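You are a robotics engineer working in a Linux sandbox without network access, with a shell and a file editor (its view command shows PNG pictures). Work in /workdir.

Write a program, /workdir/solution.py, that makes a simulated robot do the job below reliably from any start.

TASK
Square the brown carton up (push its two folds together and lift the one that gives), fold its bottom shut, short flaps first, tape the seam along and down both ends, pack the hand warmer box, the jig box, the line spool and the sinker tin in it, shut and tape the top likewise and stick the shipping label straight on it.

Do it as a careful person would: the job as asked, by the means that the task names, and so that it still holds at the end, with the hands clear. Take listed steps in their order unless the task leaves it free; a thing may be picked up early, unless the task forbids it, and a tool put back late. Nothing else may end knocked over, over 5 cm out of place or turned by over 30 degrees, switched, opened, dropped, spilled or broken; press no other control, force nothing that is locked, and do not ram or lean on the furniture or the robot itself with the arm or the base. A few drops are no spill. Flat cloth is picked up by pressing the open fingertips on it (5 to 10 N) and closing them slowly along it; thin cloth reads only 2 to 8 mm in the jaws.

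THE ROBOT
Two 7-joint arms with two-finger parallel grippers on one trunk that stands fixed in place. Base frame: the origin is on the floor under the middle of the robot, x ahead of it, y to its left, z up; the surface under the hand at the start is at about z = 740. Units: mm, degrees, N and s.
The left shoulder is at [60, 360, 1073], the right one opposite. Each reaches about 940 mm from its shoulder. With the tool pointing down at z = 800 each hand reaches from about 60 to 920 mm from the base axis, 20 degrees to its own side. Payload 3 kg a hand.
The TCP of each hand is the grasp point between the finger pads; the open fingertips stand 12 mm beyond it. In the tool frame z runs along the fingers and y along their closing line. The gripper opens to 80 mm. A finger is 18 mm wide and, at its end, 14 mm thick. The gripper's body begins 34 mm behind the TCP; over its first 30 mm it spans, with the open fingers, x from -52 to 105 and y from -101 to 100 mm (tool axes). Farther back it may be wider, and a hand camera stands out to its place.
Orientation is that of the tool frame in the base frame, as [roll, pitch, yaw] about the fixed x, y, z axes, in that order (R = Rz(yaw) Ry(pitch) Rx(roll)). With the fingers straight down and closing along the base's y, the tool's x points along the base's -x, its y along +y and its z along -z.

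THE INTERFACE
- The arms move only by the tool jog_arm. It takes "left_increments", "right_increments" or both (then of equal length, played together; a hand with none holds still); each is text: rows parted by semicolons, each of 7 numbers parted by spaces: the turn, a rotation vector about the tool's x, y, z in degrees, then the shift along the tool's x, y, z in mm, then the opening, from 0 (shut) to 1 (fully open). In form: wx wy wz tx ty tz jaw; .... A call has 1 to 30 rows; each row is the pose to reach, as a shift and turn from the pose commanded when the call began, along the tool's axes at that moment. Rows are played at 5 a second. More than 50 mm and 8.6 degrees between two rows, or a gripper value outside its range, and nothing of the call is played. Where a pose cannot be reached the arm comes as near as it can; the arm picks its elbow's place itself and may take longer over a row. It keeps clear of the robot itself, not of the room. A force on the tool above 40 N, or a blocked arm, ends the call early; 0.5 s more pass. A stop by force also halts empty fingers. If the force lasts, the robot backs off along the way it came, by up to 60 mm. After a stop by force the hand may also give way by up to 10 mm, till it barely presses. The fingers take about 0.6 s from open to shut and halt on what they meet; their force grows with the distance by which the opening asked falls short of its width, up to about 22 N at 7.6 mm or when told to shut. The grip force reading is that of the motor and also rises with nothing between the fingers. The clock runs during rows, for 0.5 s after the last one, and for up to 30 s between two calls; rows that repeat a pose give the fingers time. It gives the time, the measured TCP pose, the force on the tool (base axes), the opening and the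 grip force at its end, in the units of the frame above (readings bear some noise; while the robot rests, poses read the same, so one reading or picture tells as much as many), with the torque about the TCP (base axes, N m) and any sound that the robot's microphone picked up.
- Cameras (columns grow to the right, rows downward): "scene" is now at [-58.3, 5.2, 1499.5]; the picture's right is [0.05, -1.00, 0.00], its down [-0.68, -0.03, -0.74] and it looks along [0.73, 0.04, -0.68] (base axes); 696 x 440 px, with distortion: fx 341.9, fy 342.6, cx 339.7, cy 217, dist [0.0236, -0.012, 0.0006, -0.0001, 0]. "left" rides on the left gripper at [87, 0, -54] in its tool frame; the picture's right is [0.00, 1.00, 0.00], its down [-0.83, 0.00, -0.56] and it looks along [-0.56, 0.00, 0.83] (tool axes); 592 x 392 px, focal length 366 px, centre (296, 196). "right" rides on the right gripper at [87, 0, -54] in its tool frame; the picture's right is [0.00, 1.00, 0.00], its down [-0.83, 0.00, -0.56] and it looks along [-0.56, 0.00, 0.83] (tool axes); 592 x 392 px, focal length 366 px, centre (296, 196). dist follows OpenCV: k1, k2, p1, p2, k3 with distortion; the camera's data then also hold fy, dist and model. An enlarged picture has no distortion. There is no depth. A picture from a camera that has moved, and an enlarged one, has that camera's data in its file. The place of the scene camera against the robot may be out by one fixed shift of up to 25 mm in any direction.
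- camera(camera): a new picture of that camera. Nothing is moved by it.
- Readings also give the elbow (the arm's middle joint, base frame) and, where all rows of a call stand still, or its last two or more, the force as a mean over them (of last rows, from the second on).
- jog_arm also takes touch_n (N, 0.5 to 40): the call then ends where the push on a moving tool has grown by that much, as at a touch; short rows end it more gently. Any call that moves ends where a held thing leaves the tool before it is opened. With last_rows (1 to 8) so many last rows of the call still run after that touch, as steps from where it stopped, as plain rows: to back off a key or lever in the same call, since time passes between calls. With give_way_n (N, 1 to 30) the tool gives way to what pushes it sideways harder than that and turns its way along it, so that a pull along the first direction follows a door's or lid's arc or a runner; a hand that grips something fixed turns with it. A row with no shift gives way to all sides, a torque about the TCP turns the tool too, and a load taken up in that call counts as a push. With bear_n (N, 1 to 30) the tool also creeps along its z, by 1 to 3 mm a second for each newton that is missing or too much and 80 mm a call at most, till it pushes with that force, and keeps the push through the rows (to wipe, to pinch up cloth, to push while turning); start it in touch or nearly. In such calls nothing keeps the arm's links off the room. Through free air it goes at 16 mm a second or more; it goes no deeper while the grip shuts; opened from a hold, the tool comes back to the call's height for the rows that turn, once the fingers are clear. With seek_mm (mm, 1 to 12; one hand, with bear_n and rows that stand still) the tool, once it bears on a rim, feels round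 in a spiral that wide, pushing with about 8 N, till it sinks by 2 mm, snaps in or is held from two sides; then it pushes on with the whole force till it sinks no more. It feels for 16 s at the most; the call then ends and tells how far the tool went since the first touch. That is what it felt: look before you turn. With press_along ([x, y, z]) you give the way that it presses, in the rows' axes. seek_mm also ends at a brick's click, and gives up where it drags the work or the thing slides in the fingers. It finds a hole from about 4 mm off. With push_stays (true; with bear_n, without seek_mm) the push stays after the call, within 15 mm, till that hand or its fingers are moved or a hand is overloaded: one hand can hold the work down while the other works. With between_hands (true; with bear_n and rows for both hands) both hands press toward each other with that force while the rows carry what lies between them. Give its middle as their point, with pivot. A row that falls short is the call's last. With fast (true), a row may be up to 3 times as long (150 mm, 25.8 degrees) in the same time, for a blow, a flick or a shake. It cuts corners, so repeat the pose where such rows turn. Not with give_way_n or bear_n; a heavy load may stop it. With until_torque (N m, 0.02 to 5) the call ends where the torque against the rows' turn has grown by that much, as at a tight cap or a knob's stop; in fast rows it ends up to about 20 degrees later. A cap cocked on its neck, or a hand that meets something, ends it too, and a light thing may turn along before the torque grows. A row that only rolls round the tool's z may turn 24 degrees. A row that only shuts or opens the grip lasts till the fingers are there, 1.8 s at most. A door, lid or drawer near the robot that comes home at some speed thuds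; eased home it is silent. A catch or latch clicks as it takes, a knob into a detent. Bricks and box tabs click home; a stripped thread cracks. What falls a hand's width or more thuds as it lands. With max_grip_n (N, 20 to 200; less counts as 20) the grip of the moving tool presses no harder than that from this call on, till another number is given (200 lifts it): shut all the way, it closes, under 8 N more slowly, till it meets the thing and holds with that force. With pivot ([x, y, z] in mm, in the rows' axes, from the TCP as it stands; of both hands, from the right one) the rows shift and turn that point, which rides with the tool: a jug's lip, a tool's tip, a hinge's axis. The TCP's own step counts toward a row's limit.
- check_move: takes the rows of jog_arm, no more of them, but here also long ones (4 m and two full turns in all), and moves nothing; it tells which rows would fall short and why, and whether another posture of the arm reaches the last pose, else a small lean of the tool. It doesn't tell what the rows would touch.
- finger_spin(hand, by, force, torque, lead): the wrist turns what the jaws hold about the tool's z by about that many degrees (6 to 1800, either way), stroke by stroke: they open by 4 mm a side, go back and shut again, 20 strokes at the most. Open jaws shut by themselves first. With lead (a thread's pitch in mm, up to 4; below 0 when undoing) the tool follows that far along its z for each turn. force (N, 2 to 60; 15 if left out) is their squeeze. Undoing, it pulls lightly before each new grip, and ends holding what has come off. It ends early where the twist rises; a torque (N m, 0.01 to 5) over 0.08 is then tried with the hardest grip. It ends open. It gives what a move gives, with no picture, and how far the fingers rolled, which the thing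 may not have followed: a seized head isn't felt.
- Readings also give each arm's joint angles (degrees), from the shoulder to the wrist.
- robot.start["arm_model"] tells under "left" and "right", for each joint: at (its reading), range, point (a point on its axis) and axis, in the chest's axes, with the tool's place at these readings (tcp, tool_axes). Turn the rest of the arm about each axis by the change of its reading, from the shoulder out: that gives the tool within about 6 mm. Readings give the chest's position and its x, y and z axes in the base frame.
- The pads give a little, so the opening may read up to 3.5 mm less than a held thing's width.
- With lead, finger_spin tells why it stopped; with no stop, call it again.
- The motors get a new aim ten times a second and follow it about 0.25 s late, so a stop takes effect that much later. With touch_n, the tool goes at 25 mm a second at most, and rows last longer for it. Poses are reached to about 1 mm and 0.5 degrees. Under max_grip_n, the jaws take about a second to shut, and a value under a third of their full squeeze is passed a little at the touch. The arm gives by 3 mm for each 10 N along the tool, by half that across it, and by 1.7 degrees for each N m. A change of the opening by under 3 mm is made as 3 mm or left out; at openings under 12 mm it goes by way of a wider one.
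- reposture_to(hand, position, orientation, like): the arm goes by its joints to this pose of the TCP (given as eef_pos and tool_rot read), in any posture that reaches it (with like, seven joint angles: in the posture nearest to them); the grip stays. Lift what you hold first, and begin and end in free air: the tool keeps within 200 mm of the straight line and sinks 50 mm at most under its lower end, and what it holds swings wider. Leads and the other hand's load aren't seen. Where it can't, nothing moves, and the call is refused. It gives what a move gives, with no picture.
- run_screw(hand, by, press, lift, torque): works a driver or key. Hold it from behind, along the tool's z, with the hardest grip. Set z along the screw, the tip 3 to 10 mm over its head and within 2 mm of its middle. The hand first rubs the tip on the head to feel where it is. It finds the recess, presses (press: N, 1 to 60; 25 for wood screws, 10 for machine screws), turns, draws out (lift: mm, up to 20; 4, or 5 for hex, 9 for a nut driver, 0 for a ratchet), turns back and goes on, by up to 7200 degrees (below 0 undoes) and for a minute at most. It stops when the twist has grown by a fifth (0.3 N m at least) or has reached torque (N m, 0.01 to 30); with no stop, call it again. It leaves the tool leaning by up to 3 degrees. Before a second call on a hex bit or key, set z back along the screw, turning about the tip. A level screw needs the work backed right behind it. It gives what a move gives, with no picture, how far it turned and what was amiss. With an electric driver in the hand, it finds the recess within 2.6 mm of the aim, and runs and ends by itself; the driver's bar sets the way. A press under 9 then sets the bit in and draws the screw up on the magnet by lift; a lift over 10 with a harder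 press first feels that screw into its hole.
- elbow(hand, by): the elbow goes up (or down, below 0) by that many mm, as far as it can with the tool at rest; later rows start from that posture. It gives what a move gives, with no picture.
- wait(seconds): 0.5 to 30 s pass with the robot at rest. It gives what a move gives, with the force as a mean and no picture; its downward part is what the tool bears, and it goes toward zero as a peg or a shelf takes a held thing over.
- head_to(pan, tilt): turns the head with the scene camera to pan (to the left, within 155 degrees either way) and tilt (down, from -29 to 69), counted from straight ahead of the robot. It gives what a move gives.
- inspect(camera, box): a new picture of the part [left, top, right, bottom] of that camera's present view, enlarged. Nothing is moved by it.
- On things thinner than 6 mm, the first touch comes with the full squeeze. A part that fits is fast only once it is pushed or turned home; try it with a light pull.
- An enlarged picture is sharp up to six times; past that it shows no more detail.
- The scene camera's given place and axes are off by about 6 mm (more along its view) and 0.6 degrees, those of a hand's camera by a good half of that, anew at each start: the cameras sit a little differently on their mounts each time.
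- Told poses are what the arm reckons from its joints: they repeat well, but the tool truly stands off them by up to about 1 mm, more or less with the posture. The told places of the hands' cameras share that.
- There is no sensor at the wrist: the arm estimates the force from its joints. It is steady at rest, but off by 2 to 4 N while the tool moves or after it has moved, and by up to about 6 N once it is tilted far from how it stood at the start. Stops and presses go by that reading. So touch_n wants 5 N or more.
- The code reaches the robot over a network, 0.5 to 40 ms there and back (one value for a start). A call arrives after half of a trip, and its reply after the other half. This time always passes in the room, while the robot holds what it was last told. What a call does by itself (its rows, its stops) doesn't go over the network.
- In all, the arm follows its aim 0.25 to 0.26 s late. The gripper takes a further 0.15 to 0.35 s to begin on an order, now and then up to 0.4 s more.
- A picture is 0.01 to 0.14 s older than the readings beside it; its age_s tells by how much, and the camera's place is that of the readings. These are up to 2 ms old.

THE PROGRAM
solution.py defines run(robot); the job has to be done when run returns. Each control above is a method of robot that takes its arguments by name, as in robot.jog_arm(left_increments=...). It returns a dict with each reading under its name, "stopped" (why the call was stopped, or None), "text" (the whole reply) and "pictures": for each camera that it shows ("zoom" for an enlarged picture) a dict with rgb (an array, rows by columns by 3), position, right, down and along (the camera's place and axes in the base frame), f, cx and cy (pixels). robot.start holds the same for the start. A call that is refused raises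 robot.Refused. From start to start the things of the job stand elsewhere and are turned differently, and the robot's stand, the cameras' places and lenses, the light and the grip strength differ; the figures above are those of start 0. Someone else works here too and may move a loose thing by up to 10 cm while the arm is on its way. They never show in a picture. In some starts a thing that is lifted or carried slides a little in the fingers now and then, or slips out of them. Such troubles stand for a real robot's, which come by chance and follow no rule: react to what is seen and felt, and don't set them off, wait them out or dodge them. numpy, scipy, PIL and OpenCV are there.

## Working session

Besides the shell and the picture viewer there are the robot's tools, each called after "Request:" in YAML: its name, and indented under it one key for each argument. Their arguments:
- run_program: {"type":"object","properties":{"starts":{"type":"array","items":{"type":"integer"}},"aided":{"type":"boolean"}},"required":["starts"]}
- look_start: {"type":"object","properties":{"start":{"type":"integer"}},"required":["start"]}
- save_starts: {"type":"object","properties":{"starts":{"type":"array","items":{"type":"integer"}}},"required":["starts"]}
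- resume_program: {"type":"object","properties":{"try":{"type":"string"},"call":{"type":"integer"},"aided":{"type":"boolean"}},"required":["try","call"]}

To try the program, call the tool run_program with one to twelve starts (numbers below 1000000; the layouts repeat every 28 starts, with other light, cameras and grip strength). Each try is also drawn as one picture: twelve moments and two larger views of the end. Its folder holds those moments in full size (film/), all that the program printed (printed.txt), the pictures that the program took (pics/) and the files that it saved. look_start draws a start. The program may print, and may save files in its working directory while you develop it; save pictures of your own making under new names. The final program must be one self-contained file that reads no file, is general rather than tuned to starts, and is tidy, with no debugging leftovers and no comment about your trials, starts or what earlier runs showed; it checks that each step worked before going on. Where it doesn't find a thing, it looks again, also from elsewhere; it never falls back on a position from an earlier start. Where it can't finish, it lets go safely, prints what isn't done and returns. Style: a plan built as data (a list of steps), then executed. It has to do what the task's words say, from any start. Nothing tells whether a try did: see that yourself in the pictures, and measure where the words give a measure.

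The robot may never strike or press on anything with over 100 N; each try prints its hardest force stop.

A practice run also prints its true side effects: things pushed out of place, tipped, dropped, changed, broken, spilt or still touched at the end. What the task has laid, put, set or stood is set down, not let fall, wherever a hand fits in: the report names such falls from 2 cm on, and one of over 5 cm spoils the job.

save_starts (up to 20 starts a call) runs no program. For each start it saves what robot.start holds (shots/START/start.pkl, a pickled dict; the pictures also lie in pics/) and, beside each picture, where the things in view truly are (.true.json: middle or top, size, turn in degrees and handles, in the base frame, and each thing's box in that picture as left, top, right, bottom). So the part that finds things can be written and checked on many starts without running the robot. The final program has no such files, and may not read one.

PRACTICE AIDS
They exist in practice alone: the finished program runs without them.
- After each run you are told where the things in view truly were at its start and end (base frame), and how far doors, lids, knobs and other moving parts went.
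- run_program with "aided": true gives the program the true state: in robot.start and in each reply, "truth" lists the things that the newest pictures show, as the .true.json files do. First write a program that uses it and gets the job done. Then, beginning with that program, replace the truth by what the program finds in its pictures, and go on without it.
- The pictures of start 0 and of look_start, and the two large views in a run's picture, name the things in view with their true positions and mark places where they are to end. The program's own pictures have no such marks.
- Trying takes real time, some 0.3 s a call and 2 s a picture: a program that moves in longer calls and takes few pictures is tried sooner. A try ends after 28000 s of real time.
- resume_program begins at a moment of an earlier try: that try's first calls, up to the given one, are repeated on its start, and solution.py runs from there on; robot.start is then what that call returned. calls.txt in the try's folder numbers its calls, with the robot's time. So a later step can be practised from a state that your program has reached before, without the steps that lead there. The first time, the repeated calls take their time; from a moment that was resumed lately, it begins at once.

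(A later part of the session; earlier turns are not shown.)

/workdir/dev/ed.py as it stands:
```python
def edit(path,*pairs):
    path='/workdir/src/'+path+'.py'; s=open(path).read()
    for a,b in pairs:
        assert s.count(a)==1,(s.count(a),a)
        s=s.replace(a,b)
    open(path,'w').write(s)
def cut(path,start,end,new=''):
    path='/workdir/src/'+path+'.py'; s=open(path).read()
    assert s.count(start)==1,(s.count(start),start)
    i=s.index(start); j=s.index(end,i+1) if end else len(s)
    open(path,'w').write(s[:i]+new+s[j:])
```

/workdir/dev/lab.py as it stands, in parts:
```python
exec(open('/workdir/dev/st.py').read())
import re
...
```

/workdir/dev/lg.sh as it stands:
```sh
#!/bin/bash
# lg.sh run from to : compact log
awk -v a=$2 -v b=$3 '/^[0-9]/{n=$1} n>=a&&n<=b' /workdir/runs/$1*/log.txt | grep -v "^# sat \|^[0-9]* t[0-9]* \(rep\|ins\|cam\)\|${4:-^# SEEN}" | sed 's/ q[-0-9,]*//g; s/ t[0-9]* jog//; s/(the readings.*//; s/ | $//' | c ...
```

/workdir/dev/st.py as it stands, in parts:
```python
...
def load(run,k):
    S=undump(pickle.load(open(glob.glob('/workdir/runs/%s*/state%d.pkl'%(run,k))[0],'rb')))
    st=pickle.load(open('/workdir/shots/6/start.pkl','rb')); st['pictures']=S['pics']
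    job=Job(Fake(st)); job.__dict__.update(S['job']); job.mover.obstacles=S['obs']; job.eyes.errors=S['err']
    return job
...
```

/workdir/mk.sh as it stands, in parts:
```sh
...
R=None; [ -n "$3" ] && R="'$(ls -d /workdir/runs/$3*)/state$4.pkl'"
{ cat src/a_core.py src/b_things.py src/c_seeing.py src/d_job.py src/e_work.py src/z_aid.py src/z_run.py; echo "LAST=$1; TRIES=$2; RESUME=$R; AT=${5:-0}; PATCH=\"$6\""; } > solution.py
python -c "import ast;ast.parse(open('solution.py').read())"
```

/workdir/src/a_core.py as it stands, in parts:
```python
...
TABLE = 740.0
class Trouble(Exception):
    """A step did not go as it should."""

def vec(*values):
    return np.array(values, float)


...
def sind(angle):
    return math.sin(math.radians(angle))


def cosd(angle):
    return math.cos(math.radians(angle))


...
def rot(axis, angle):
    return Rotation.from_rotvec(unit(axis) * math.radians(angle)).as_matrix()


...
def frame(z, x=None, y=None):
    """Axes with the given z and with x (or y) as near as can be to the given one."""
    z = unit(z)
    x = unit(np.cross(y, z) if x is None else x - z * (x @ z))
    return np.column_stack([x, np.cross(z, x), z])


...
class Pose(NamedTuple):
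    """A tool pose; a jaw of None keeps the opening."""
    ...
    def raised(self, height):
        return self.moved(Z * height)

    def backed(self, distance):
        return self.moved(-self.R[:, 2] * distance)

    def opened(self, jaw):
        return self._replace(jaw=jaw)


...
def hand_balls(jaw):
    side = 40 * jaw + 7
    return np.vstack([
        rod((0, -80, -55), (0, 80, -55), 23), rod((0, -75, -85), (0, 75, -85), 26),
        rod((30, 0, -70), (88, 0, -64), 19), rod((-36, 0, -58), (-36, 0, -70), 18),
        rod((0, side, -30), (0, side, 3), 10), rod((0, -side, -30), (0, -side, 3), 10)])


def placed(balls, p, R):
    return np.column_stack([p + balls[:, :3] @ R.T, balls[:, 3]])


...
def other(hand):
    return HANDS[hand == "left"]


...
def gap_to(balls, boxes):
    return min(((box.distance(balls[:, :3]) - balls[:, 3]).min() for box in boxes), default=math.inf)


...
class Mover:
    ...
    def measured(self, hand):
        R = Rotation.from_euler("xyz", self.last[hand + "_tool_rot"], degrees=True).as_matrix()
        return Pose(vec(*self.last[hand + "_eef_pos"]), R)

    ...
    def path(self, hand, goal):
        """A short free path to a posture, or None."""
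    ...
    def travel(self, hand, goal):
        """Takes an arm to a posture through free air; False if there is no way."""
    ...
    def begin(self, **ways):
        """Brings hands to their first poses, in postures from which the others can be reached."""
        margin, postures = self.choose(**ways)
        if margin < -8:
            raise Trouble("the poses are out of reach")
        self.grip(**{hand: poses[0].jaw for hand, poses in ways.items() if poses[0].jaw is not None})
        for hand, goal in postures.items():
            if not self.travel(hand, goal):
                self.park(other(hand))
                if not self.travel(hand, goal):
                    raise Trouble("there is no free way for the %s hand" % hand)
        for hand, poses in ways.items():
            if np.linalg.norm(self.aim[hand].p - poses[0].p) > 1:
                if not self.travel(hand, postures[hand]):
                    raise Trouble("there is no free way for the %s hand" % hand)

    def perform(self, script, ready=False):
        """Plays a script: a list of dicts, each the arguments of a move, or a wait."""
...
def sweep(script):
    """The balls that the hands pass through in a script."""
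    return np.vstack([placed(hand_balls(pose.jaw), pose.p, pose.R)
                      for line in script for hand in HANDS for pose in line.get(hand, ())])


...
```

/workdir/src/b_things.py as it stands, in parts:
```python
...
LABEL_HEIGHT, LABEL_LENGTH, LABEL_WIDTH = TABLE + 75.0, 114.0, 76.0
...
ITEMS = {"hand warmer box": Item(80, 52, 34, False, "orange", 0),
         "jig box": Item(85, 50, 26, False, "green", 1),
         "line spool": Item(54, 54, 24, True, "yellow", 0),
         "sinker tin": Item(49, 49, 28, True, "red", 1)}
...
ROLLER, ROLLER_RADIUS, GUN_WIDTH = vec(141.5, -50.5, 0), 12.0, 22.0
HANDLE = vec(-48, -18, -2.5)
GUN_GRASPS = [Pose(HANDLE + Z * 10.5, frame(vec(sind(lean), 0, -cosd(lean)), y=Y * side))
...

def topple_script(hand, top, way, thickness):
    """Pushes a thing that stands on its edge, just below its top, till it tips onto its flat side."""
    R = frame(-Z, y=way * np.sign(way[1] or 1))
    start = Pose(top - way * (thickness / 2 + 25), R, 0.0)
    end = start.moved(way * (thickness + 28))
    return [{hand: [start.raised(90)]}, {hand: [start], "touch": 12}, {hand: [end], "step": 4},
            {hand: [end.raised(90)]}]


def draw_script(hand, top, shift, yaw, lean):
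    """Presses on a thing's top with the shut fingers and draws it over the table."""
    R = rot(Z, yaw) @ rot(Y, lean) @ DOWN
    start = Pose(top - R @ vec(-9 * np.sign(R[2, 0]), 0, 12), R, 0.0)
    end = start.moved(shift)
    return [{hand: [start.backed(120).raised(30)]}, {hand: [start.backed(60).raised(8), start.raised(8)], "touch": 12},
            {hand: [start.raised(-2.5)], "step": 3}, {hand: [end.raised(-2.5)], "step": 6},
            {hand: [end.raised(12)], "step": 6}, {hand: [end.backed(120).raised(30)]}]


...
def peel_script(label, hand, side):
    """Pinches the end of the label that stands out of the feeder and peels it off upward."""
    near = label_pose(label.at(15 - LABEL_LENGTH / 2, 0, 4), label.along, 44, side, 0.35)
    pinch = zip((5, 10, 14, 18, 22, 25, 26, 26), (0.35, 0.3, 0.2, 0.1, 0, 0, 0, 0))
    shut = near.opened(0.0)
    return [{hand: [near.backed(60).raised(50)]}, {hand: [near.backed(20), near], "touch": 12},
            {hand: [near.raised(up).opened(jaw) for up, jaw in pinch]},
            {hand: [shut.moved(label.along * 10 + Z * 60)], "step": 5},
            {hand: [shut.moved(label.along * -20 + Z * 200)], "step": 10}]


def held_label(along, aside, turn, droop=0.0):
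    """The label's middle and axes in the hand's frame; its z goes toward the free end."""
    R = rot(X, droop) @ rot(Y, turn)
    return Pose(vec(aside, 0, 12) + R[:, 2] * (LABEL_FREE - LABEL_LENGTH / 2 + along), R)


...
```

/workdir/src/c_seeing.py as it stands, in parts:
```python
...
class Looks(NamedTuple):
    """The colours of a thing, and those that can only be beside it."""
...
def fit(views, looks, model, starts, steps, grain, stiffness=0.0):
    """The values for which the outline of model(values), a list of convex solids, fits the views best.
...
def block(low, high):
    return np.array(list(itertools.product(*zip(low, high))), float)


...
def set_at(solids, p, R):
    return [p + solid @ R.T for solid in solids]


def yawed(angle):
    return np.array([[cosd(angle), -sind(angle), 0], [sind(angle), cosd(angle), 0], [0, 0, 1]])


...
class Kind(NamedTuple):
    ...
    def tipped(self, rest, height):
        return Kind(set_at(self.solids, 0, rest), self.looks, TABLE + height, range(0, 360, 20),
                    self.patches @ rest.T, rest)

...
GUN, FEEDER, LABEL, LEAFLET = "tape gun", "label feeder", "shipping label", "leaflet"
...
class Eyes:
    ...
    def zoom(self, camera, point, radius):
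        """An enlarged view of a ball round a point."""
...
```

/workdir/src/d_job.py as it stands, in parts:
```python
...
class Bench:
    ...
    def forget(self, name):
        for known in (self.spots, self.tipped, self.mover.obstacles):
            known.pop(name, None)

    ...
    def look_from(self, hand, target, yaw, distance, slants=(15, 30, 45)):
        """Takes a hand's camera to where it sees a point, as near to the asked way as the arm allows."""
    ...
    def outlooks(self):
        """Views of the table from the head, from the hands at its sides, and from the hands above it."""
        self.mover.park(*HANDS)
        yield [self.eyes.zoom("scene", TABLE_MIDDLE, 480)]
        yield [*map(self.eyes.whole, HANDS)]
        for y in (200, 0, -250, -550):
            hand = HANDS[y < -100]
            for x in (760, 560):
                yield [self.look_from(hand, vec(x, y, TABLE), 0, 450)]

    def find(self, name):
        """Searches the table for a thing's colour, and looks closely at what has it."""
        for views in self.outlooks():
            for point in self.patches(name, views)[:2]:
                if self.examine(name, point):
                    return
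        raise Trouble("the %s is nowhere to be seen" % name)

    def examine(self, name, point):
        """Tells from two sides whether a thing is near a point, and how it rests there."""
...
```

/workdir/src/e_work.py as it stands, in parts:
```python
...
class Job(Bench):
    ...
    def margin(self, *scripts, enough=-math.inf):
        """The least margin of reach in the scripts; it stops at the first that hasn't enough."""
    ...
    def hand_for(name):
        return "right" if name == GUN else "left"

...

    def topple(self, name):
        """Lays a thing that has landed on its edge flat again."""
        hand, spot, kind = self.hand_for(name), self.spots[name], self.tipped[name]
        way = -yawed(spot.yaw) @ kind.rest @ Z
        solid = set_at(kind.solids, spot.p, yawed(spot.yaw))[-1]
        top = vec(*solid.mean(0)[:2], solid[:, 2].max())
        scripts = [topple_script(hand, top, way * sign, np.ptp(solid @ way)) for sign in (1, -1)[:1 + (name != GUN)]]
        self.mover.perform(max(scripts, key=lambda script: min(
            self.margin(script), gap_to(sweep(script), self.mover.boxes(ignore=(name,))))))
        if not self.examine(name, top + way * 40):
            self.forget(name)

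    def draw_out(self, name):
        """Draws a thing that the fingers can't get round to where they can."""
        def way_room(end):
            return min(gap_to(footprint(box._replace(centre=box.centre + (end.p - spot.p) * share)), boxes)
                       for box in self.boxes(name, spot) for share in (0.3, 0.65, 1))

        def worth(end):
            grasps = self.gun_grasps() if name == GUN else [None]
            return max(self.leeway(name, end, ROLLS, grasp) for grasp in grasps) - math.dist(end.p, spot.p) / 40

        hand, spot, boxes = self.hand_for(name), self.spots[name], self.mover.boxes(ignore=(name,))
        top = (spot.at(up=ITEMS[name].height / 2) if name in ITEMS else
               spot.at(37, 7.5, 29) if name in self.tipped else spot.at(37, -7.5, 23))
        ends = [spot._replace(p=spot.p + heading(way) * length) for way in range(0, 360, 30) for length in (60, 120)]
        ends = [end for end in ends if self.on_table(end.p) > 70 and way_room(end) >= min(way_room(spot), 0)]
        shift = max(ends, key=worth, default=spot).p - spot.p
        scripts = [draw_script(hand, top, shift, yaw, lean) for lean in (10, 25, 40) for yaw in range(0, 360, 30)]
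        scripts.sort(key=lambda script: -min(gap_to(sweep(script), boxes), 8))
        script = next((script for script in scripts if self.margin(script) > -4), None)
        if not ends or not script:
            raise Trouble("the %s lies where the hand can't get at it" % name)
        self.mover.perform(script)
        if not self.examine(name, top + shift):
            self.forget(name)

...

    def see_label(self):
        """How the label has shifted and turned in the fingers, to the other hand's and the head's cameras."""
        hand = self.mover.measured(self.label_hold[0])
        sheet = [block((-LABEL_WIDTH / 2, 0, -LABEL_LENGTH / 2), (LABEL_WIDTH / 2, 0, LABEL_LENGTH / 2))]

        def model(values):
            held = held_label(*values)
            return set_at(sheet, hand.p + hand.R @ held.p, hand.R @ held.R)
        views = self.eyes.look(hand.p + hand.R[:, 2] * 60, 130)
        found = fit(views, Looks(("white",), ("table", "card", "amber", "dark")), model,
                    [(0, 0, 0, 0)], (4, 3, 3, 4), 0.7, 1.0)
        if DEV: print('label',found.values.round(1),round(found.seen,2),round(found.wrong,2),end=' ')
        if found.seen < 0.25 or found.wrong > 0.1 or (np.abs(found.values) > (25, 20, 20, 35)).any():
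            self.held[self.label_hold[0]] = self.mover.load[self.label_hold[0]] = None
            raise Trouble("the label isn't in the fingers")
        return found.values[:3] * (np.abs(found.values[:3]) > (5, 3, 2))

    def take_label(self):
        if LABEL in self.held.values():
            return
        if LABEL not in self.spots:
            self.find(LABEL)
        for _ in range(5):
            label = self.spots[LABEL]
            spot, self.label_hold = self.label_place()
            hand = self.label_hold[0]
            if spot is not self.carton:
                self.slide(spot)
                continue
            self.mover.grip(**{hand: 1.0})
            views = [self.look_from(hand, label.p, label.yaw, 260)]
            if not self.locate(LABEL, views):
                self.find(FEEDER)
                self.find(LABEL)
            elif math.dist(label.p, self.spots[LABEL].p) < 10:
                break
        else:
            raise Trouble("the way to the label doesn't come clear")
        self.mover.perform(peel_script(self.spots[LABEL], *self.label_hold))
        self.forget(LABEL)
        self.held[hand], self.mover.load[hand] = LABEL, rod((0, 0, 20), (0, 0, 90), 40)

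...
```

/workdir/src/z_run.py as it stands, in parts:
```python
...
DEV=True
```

```bash
cd /workdir && cat > /tmp/e8.py <<'EOF'
import sys; sys.path.insert(0,'/workdir/dev')
from ed import *
edit('b_things',
('''label.along, 44, side, 0.35)
    pinch = zip((5, 10, 14, 18, 22, 25, 26, 26), (0.35, 0.3, 0.2, 0.1, 0, 0, 0, 0))
''','''label.along, 44, side, 0.52)
    pinch = zip((0, 0, 1, 5, 10, 14, 18, 22, 25, 26, 26), (0.35,) * 4 + (0.3, 0.2, 0.1, 0, 0, 0, 0))
'''))
edit('a_core',
('''def vec(*values):''','''class NoWay(Trouble):
    """An arm can't get to where it is wanted."""


def vec(*values):'''),
('''raise Trouble("the poses are out of reach")''','''raise NoWay("the poses are out of reach")'''),
('''                if not self.travel(hand, goal):
                    raise Trouble("there is no free way for the %s hand" % hand)
        for''','''                if not self.travel(hand, goal):
                    raise NoWay("there is no free way for the %s hand" % hand)
        for'''),
('''                    raise Trouble("there is no free way''','''                    raise NoWay("there is no free way'''))
edit('d_job',
('''            for x in (760, 560):
                yield [self.look_from(hand, vec(x, y, TABLE), 0, 450)]
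''','''            for x in (760, 560):
                with contextlib.suppress(NoWay):
                    yield [self.look_from(hand, vec(x, y, TABLE), 0, 450)]
'''),
('''                if self.examine(name, point):
                    return
''','''                with contextlib.suppress(NoWay):
                    if self.examine(name, point):
                        return
'''))
cut('e_work','    def see_label(self):','    def take_label(self):','''    def see_label(self):
        """How the label has shifted and turned in the fingers, to the other hand's camera."""
        holder = self.label_hold[0]
        hand = self.mover.measured(holder)
        sheet = [block((-LABEL_WIDTH / 2, 0, -LABEL_LENGTH / 2), (LABEL_WIDTH / 2, 0, LABEL_LENGTH / 2))]

        def model(values):
            held = held_label(*values)
            return set_at(sheet, hand.p + hand.R @ held.p, hand.R @ held.R)
        view = self.eyes.zoom(other(holder), hand.p + hand.R[:, 2] * 60, 130)
        found = fit([view], Looks(("white",), ("table", "card", "amber", "dark")), model,
                    [(0, 0, 0, 0)], (4, 3, 3, 4), 0.7, (3, 1, 1, 10))
        if DEV: print('label',found.values.round(1),round(found.seen,2),round(found.wrong,2),end=' ')
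        if found.seen < 0.2:
            self.held[holder] = self.mover.load[holder] = None
            raise Trouble("the label isn't in the fingers")
        sure = found.wrong < 0.1 and (np.abs(found.values) < (25, 20, 20, 35)).all()
        return found.values[:3] * (np.abs(found.values[:3]) > (5, 3, 2)) * sure

''')
EOF
python /tmp/e8.py; dev/lg.sh 074_start9 279 345 "^# fit\|^# SEEN" | cut -c1-175 | head -32; dev/lg.sh 074_start9 492 680 "^# fit" | grep -v "SEEN shipp" | cut -c1-140 | head -64
```

```text
279 l4 r4 | L 466,383,1198 F-2,-0,2 g0 R 466,-463,1199 F1,-1,-0 g0
286 l4 r4 | L 552,14,905 F-1,-1,0 g0 R 630,-134,905 F-1,0,-1 g0
287 l16 r16 | L 524,69,864 F-2,-2,6 g0 R 659,-188,864 F-0,2,4 g0
288 t516 wai {'seconds': 12} | L 524,69,863 F-1,-1,5 g0 R 659,-188,863 F-0,2,4 g0
289 l8 r8 | L 540,40,992 F-1,0,-1 g0 R 643,-159,991 F0,-1,-1 g0
#   C 591 -59 118 89 -1 -46 3 -43 err [-0.4  0.3] 0.3 in=591,-59,748/-62
# STEP 10 bend the long top flaps apart
300 l4 r4 | L 631,-24,905 F-4,-1,4 g10 R 551,-94,905 F1,0,-0 g0 | stopped in row 4 (left hand): the force on the tool passed its limit at 40 N 
# TROUBLE stopped in row 4 (left hand): the force on the tool passed its limit at 40 N 
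301 r4 | L 631,-24,905 F-4,-2,3 g0 R 552,-93,906 F3,1,1 g40
302 r9 | L 631,-24,905 F-3,-1,0 g0 R 556,-112,1058 F1,-1,-4 g40
303 l4 | L 631,-24,905 F-3,-1,0 g40 R 556,-112,1058 F1,-1,-4 g40
304 l9 | L 626,-6,1058 F-3,1,0 g40 R 556,-112,1057 F0,1,-3 g40
#   C 613 -40 111 89 -1 -44 1 -44 err [0.3 0.2] 0.5 in=613,-41,748/-69
311 l4 | L 466,383,1198 F-2,-1,1 g73 R 466,-462,1198 F-0,-1,-1 g40
315 l4 | L 751,187,808 F-0,0,2 g73 R 466,-462,1198 F-0,-0,-1 g40
317 l1 | L 751,188,768 F-1,0,2 g73 R 466,-462,1198 F-0,0,-1 g40
318 l4 | L 751,188,767 F-2,-0,2 g48 R 466,-462,1198 F-0,0,-1 g40
319 l4 | L 751,188,798 F0,1,-1 g48 R 466,-462,1198 F-0,0,-1 g40
320 l4 | L 751,188,897 F0,1,-1 g48 R 466,-462,1198 F0,-0,-0 g40
322 l4 | L 740,360,799 F-1,-0,0 g48 R 466,-462,1198 F-0,0,-0 g40
323 l1 | L 740,359,768 F0,1,1 g48 R 466,-462,1198 F-0,0,-0 g40 | stopped in row 1 (left hand): the force on the tool changed by as much as was asked; the commanded pose n
324 l4 | L 740,359,768 F0,0,1 g73 R 466,-462,1198 F-0,0,-1 g40
# MOVED sinker tin 740.0 360.0 754.0 -9.0
325 l3 | L 740,360,808 F-1,1,1 g73 R 466,-462,1198 F-1,0,-1 g40
326 l2 | L 740,360,898 F-1,0,0 g73 R 466,-461,1198 F1,0,-0 g40
328 l4 r4 | L 740,360,898 F-1,1,0 g0 R 466,-463,1198 F0,-0,-1 g0
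334 l4 r4 | L 658,-11,905 F-1,-1,7 g0 R 569,-70,904 F-2,0,7 g0
335 l16 r16 | L 721,8,865 F2,-2,8 g0 R 506,-88,863 F-2,0,4 g0
336 t604 wai {'seconds': 12} | L 720,8,864 F1,-1,7 g0 R 506,-88,863 F-1,0,3 g0
337 l8 r8 | L 685,-3,999 F-3,-1,2 g0 R 539,-77,999 F0,0,-2 g0
#   C 616 -39 106 89 -47 -44 -53 -44 err [0.8 0.6] 0.2 in=616,-39,748/-74
#   C 616 -36 109 90 53 88 54 88 err [-1.4  1.8] 0.2 in=617,-39,748/-71
# STEP 17 tape the top
494 r4 | L 466,382,1198 F-1,-0,0 g80 R 466,-463,1198 F1,0,-1 g48
# SEEN tape gun [ 0.4 -1.3  0. ] 0.7
500 r5 | L 466,382,1198 F-0,0,2 g80 R 635,-598,818 F-1,-0,1 g48
# SEEN tape gun [ 1.6 -0.4  0. ] 0.8
# SEEN tape gun [ 0.4 -1.3  0. ] 0.7
502 r1 | L 466,382,1198 F-0,0,1 g80 R 635,-598,777 F1,0,3 g48
# MOVED blue tape gun 667.0 -558.0 769.0 32.0
503 r4 | L 466,382,1198 F-0,0,2 g80 R 635,-598,777 F1,0,2 g22
505 r4 | L 467,382,1198 F-0,0,1 g80 R 635,-598,806 F-1,-0,-5 g22
506 r4 | L 466,382,1198 F-2,0,2 g80 R 635,-598,906 F0,0,-3 g22
# TROUBLE the poses are out of reach
#   C 619 -39 110 91 55 80 55 89 err [ 1.1 -1.1] 0.7 in=617,-39,748/-71
519 r5 | L 466,382,1198 F-2,0,1 g80 R 635,-598,807 F-1,-1,-3 g22
520 r1 | L 466,382,1198 F-2,1,0 g80 R 635,-599,777 F-1,-0,-2 g22 | stopped in row 1 (right hand): the force on the tool changed by as much a
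521 r4 | L 466,382,1198 F-2,0,0 g80 R 635,-598,777 F-1,0,2 g48
# SEEN tape gun [-0.6  0.7  0. ] -0.3
522 r3 | L 467,382,1198 F-1,0,1 g80 R 635,-598,817 F0,-1,0 g48
523 r3 | L 466,382,1198 F-3,1,2 g80 R 635,-597,947 F-1,0,0 g48
# SEEN tape gun [ 0.9 -0.6  0. ] 0.0
# SEEN tape gun [ 0.9 -0.4  0. ] 0.2
527 r5 | L 466,383,1198 F-1,-0,2 g80 R 637,-599,818 F-1,-0,1 g48
# SEEN tape gun [1.5 0.1 0. ] 0.1
# SEEN tape gun [ 0.9 -0.4  0. ] 0.2
529 r1 | L 466,382,1198 F-1,-1,1 g80 R 637,-599,778 F-2,0,3 g48
530 r4 | L 466,382,1198 F-1,-1,0 g80 R 637,-599,777 F-1,0,2 g22
532 r4 | L 466,382,1198 F-1,-1,0 g80 R 636,-598,807 F-2,-1,-5 g22
533 r4 | L 466,382,1198 F-0,-0,0 g80 R 636,-599,907 F-1,0,-3 g22
# TROUBLE the poses are out of reach
#   C 618 -39 110 91 55 79 54 91 err [ 1.  -0.8] 0.7 in=617,-39,748/-71
546 r4 | L 466,382,1198 F-0,1,2 g80 R 637,-600,807 F-1,-0,-2 g22
547 r1 | L 466,382,1198 F-1,1,2 g80 R 637,-599,777 F0,-0,-2 g22 | stopped in row 1 (right hand): the force on the tool changed by as much as
548 r4 | L 466,382,1198 F-1,0,1 g80 R 637,-599,777 F-0,-1,2 g48
# SEEN tape gun [-0.1  0.6  0. ] 0.2
549 r3 | L 467,382,1198 F-1,1,1 g80 R 637,-598,817 F1,-1,0 g48
550 r3 | L 467,382,1198 F-2,-0,1 g80 R 638,-598,947 F-1,-0,1 g48
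# SEEN tape gun [ 0.9 -0.6  0. ] 0.6
# SEEN tape gun [ 1.1 -1.   0. ] 0.5
554 r5 | L 466,382,1198 F-1,0,2 g80 R 639,-601,817 F0,-0,1 g48
# SEEN tape gun [ 1.6 -0.3  0. ] 0.4
# SEEN tape gun [ 1.1 -1.   0. ] 0.5
556 r1 | L 466,382,1198 F-1,-0,2 g80 R 639,-601,778 F-1,0,1 g48
# MOVED blue tape gun 669.0 -561.0 769.0 33.0
557 r4 | L 466,382,1198 F-1,0,2 g80 R 639,-601,777 F-1,1,1 g22
559 r4 | L 467,382,1198 F-1,-0,1 g80 R 638,-601,806 F0,0,-4 g22
560 r4 | L 466,382,1198 F-1,0,1 g80 R 638,-601,907 F0,-1,0 g0 | heard: thud / stopped in row 4 (right hand): the held thing left the tool; t
# TROUBLE stopped in row 4 (right hand): the held thing left the tool; the commanded pose is now the measured one
# MOVED blue tape gun 698.0 -614.0 786.0 38.0
561 r4 | L 466,382,1198 F-1,0,1 g80 R 638,-601,907 F0,-1,1 g40
#   C 616 -37 109 91 53 84 53 93 err [-1.   0.9] 0.3 in=617,-39,748/-71
# SEEN tape gun [1.1 1.4 0. ] 1.5
577 r4 | L 466,382,1198 F-1,-0,1 g80 R 544,-578,1051 F-0,-0,-2 g0
580 r2 | L 466,382,1198 F-1,0,2 g80 R 754,-630,852 F-1,0,0 g0
# MOVED blue tape gun 658.0 -573.0 786.0 59.0
581 r20 | L 466,382,1198 F-1,1,2 g80 R 706,-571,852 F1,0,-1 g0
582 r2 | L 467,382,1198 F-1,0,1 g80 R 706,-572,942 F0,1,-1 g0
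# SEEN tape gun [1.1 2.  0. ] 1.1
592 r2 | L 466,382,1198 F-1,-1,2 g80 R 717,-568,852 F1,0,1 g0
# MOVED blue tape gun 607.0 -549.0 786.0 79.0
593 r20 | L 466,382,1198 F-2,-0,1 g80 R 651,-530,853 F0,-2,1 g0
594 r2 | L 467,382,1198 F-2,-0,1 g80 R 652,-530,942 F1,0,-1 g0
# SEEN tape gun [2.  3.2 0. ] 0.8
604 r2 | L 466,382,1198 F-1,-0,1 g80 R 662,-524,852 F2,-0,1 g0
```

```bash
cd /workdir && cat > /tmp/e9.py <<'EOF'
import sys; sys.path.insert(0,'/workdir/dev')
from ed import *
cut('b_things','def topple_script(','def draw_script(','''def topple_script(hand, middle, thickness, way, side):
    """Takes a thing that stands on its edge by its top, leans it over that way and lets go."""
    def leaning(angle, up):
        turn = rot(np.cross(Z, way), angle)
        return Pose(foot + turn @ (start.p - foot) + Z * up, turn @ start.R, 0.0)
    aside, foot = np.cross(Z, way) * side, vec(*middle[:2], TABLE) + way * thickness / 2
    start = Pose(middle + Z * (middle[2] - TABLE - 8), frame(-Z * cosd(15) - aside * sind(15), x=aside), 1.0)
    end = leaning(42, 3)
    balls = placed(hand_balls(1.0), end.p, end.R)
    end = end.raised(max(0, TABLE + 8 - (balls[:, 2] - balls[:, 3]).min()))
    return [{hand: [start.raised(90)]}, {hand: [start], "touch": 12}, {hand: [start.opened(0.0)] * 4},
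            {hand: [leaning(0, 10), leaning(21, 14), end.raised(8), end], "step": 6, "turn": 4},
            {hand: [end.opened(1.0)] * 4}, {hand: [end.opened(1.0).backed(50)], "step": 8},
            {hand: [end.opened(1.0).backed(60).raised(90)]}]


''')
edit('b_things',('HANDLE = vec(-48, -18, -2.5)','HANDLE, ROLL, ROLL_WIDTH = vec(-48, -18, -2.5), vec(37, 7.5, 0), 50.0'))
cut('e_work','    def topple(self, name):','    def draw_out(self, name):','''    def topple(self, name):
        """Lays a thing that has landed on its edge flat again; the gun goes on its plate."""
        hand, spot, boxes = self.hand_for(name), self.spots[name], self.mover.boxes(ignore=(name,))
        R = yawed(spot.yaw) @ self.tipped[name].rest
        if name == GUN:
            middle, thickness, ways = spot.p + R @ ROLL, ROLL_WIDTH, [-R[:, 2]]
            boxes += self.mover.obstacles[GUN][:2]
        else:
            middle, thickness, ways = spot.p, ITEMS[name].height, [-R[:, 2], R[:, 2]]
        scripts = [topple_script(hand, middle, thickness, way, side) for way in ways for side in (1, -1)]
        self.mover.perform(max(scripts, key=lambda script: min(self.margin(script), gap_to(sweep(script), boxes))))
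        self.forget(name)

''')
EOF
python /tmp/e9.py; dev/lg.sh 074_start10 60 135 "^# fit\|SEEN shipp\|SEEN label\|SEEN tape" | cut -c1-125 | sed 's/ R 46[0-9],-46[0-9],119[0-9] F[-0-9,]* g[0-9]*//' | head -24; dev/lg.sh 074_start13 70 95 "^# fit\|SEEN" | cut -c1-200; dev/lg.sh 074_start11 213 226 "^# fit\|SEEN" | cut -c1-130; grep REFUSED runs/074_start11/log.txt | head -3
```

```text
63 l4 | L 599,260,804 F-3,0,-0 g52 R 674,-561,1076 F1,2,2 g80
64 l1 | L 600,259,774 F-0,-0,1 g52 R 674,-561,1076 F1,1,1 g80 | stopped in row 1 (left hand): the force on the tool changed b
65 l4 | L 600,260,774 F-0,-0,1 g76 R 674,-561,1076 F1,1,1 g80
# SEEN hand warmer box [ 0. -1.  0.] 0.0
# MOVED hand warmer box 600.0 261.0 757.0 90.0
66 l3 | L 600,260,814 F-2,-0,-0 g76 R 674,-561,1076 F1,2,1 g80
67 l2 | L 600,260,904 F-1,1,0 g76 R 674,-561,1076 F1,2,1 g80
# SEEN hand warmer box [ 0.8 -0.7  0. ] -0.6
69 l4 | L 600,260,904 F-1,1,0 g76 R 674,-561,1076 F1,1,1 g80
# SEEN line spool [ 0.7 -1.3  0. ] -0.1
73 l4 | L 702,162,804 F-1,0,0 g76 R 673,-561,1076 F1,2,1 g80
# SEEN line spool [ 0.3 -0.3  0. ] -0.0
# SEEN line spool [ 0.7 -1.3  0. ] -0.1
75 l1 | L 703,162,768 F-1,0,3 g76 R 674,-561,1076 F1,2,1 g80 | stopped in row 1 (left hand): the force on the tool changed by
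# TROUBLE a finger came down on something beside the line spool
76 l9 | L 696,157,926 F0,1,1 g76 R 674,-561,1076 F1,2,1 g80
#   C 651 -126 90 1 -1 1 1 0 err [ 0.7 -1.2] 0.3 in=605,-125,818/-90
# SEEN jig box [ 2.1 -3.1  0. ] -0.5
# SEEN jig box [ 1.6 -3.1  0. ] -0.1
# SEEN line spool [ 1. -2.  0.] 0.1
# SEEN line spool [ 0.7 -1.3  0. ] -0.1
# SEEN sinker tin [ 1.2 -1.5  0. ] 0.5
# SEEN sinker tin [ 0.1 -0.5  0. ] 0.1
# SEEN hand warmer box [-0.7 -2.4  0. ] -0.9
70 l1 | L 800,340,774 F0,-1,2 g51 R 686,-573,1076 F-1,1,1 g80
71 l4 | L 800,340,773 F1,-1,2 g76 R 686,-573,1076 F-1,1,1 g80
# MOVED hand warmer box 800.0 341.0 757.0 -180.0
72 l3 | L 800,340,813 F-0,-0,2 g76 R 686,-573,1076 F-1,2,1 g80
73 l2 | L 800,340,903 F1,-1,-1 g76 R 686,-573,1076 F-1,2,1 g80
75 l4 r4 | L 800,340,903 F0,-1,1 g60 R 685,-574,1076 F-1,3,1 g80
81 l3 r3 | L 700,-5,770 F-1,-1,2 g60 R 701,-350,783 F1,1,1 g80
83 l3 r3 | L 700,-5,754 F-0,-1,2 g60 R 701,-349,768 F-1,-1,1 g80
84 l2 | L 701,-13,754 F-1,-1,1 g60 R 701,-349,768 F-1,-1,1 g80
85 r7 | L 701,-10,754 F-2,0,1 g60 R 701,-332,768 F-2,-2,3 g80 | stopped in row 7 (right hand): the force on the tool changed by as much as was asked; the commanded pose n
86 l9 r9 | L 702,-6,753 F-2,8,4 g60 R 700,-326,799 F2,-11,0 g80
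87 l16 r16 | L 702,-4,753 F-1,2,2 g60 R 701,-308,842 F0,-0,1 g80 | stopped in row 5 (left hand): the force on the tool passed its limit at 40 N 
# TROUBLE stopped in row 5 (left hand): the force on the tool passed its limit at 40 N 
88 l9 | L 702,1,913 F-0,-2,0 g60 R 700,-307,841 F-2,-0,-2 g80 | heard: thud
#   C 700 -95 90 6 -1 1 1 0 err [-0.7 -0.7] -0.0 in=656,-94,819/-90
214 r4 | L 466,381,1198 F0,1,1 g80 R 682,-657,807 F-2,-0,-4 g22
215 r4 | L 466,381,1198 F0,1,0 g80 R 682,-657,907 F-2,1,-4 g22
216 l4 r4 | L 466,382,1198 F0,1,1 g48 R 682,-657,906 F-2,1,-5 g22
# REFUSED reposture_to it found no way there; nothing moved
# REFUSED reposture_to it found no way there; nothing moved
# REFUSED reposture_to it found no way there; nothing moved
# REFUSED reposture_to it found no way there; nothing moved
# REFUSED reposture_to it found no way there; nothing moved
# REFUSED reposture_to it found no way there; nothing moved
# TROUBLE there is no free way for the right hand
# REFUSED reposture_to it found no way there; nothing moved
# REFUSED reposture_to it found no way there; nothing moved
# REFUSED reposture_to it found no way there; nothing moved
```

```bash
cd /workdir; ls; wc -l src/*; cat mk.sh; cat fin.sh; ls runs | tail -20
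```

```text
dev
fin.sh
ksearch.py
lay.py
mk.sh
mont.py
pics
runs
shots
solution.py
src
start0
tab.py
util.py
   599 src/a_core.py
   543 src/b_things.py
   370 src/c_seeing.py
   260 src/d_job.py
   820 src/e_work.py
    19 src/f_run.py
    26 src/x1.py
    33 src/x2.py
    23 src/x3.py
     8 src/x4.py
    28 src/x5.py
    13 src/x6.py
    51 src/z_aid.py
    78 src/z_run.py
  2871 total
#!/bin/bash
# mk.sh LAST TRIES [run step]
cd /workdir
R=None; [ -n "$3" ] && R="'$(ls -d /workdir/runs/$3*)/state$4.pkl'"
{ cat src/a_core.py src/b_things.py src/c_seeing.py src/d_job.py src/e_work.py src/z_aid.py src/z_run.py; echo "LAST=$1; TRIES=$2; RESUME=$R; AT=${5:-0}; PATCH=\"$6\""; } > solution.py
python -c "import ast;ast.parse(open('solution.py').read())"
#!/bin/bash
cd /workdir
cat src/a_core.py src/b_things.py src/c_seeing.py src/d_job.py src/e_work.py src/f_run.py | grep -v "^ *if DEV:" > solution.py
python -c "import ast;ast.parse(open('solution.py').read())"
065_start0
065_start1
065_start8
066_start2
067_start2
067_start3
067_start4
067_start7
068_start3
069_start4
070_start4
071_start4
072_start7
073_start7
074_start10
074_start11
074_start12
074_start13
074_start15
074_start9
```

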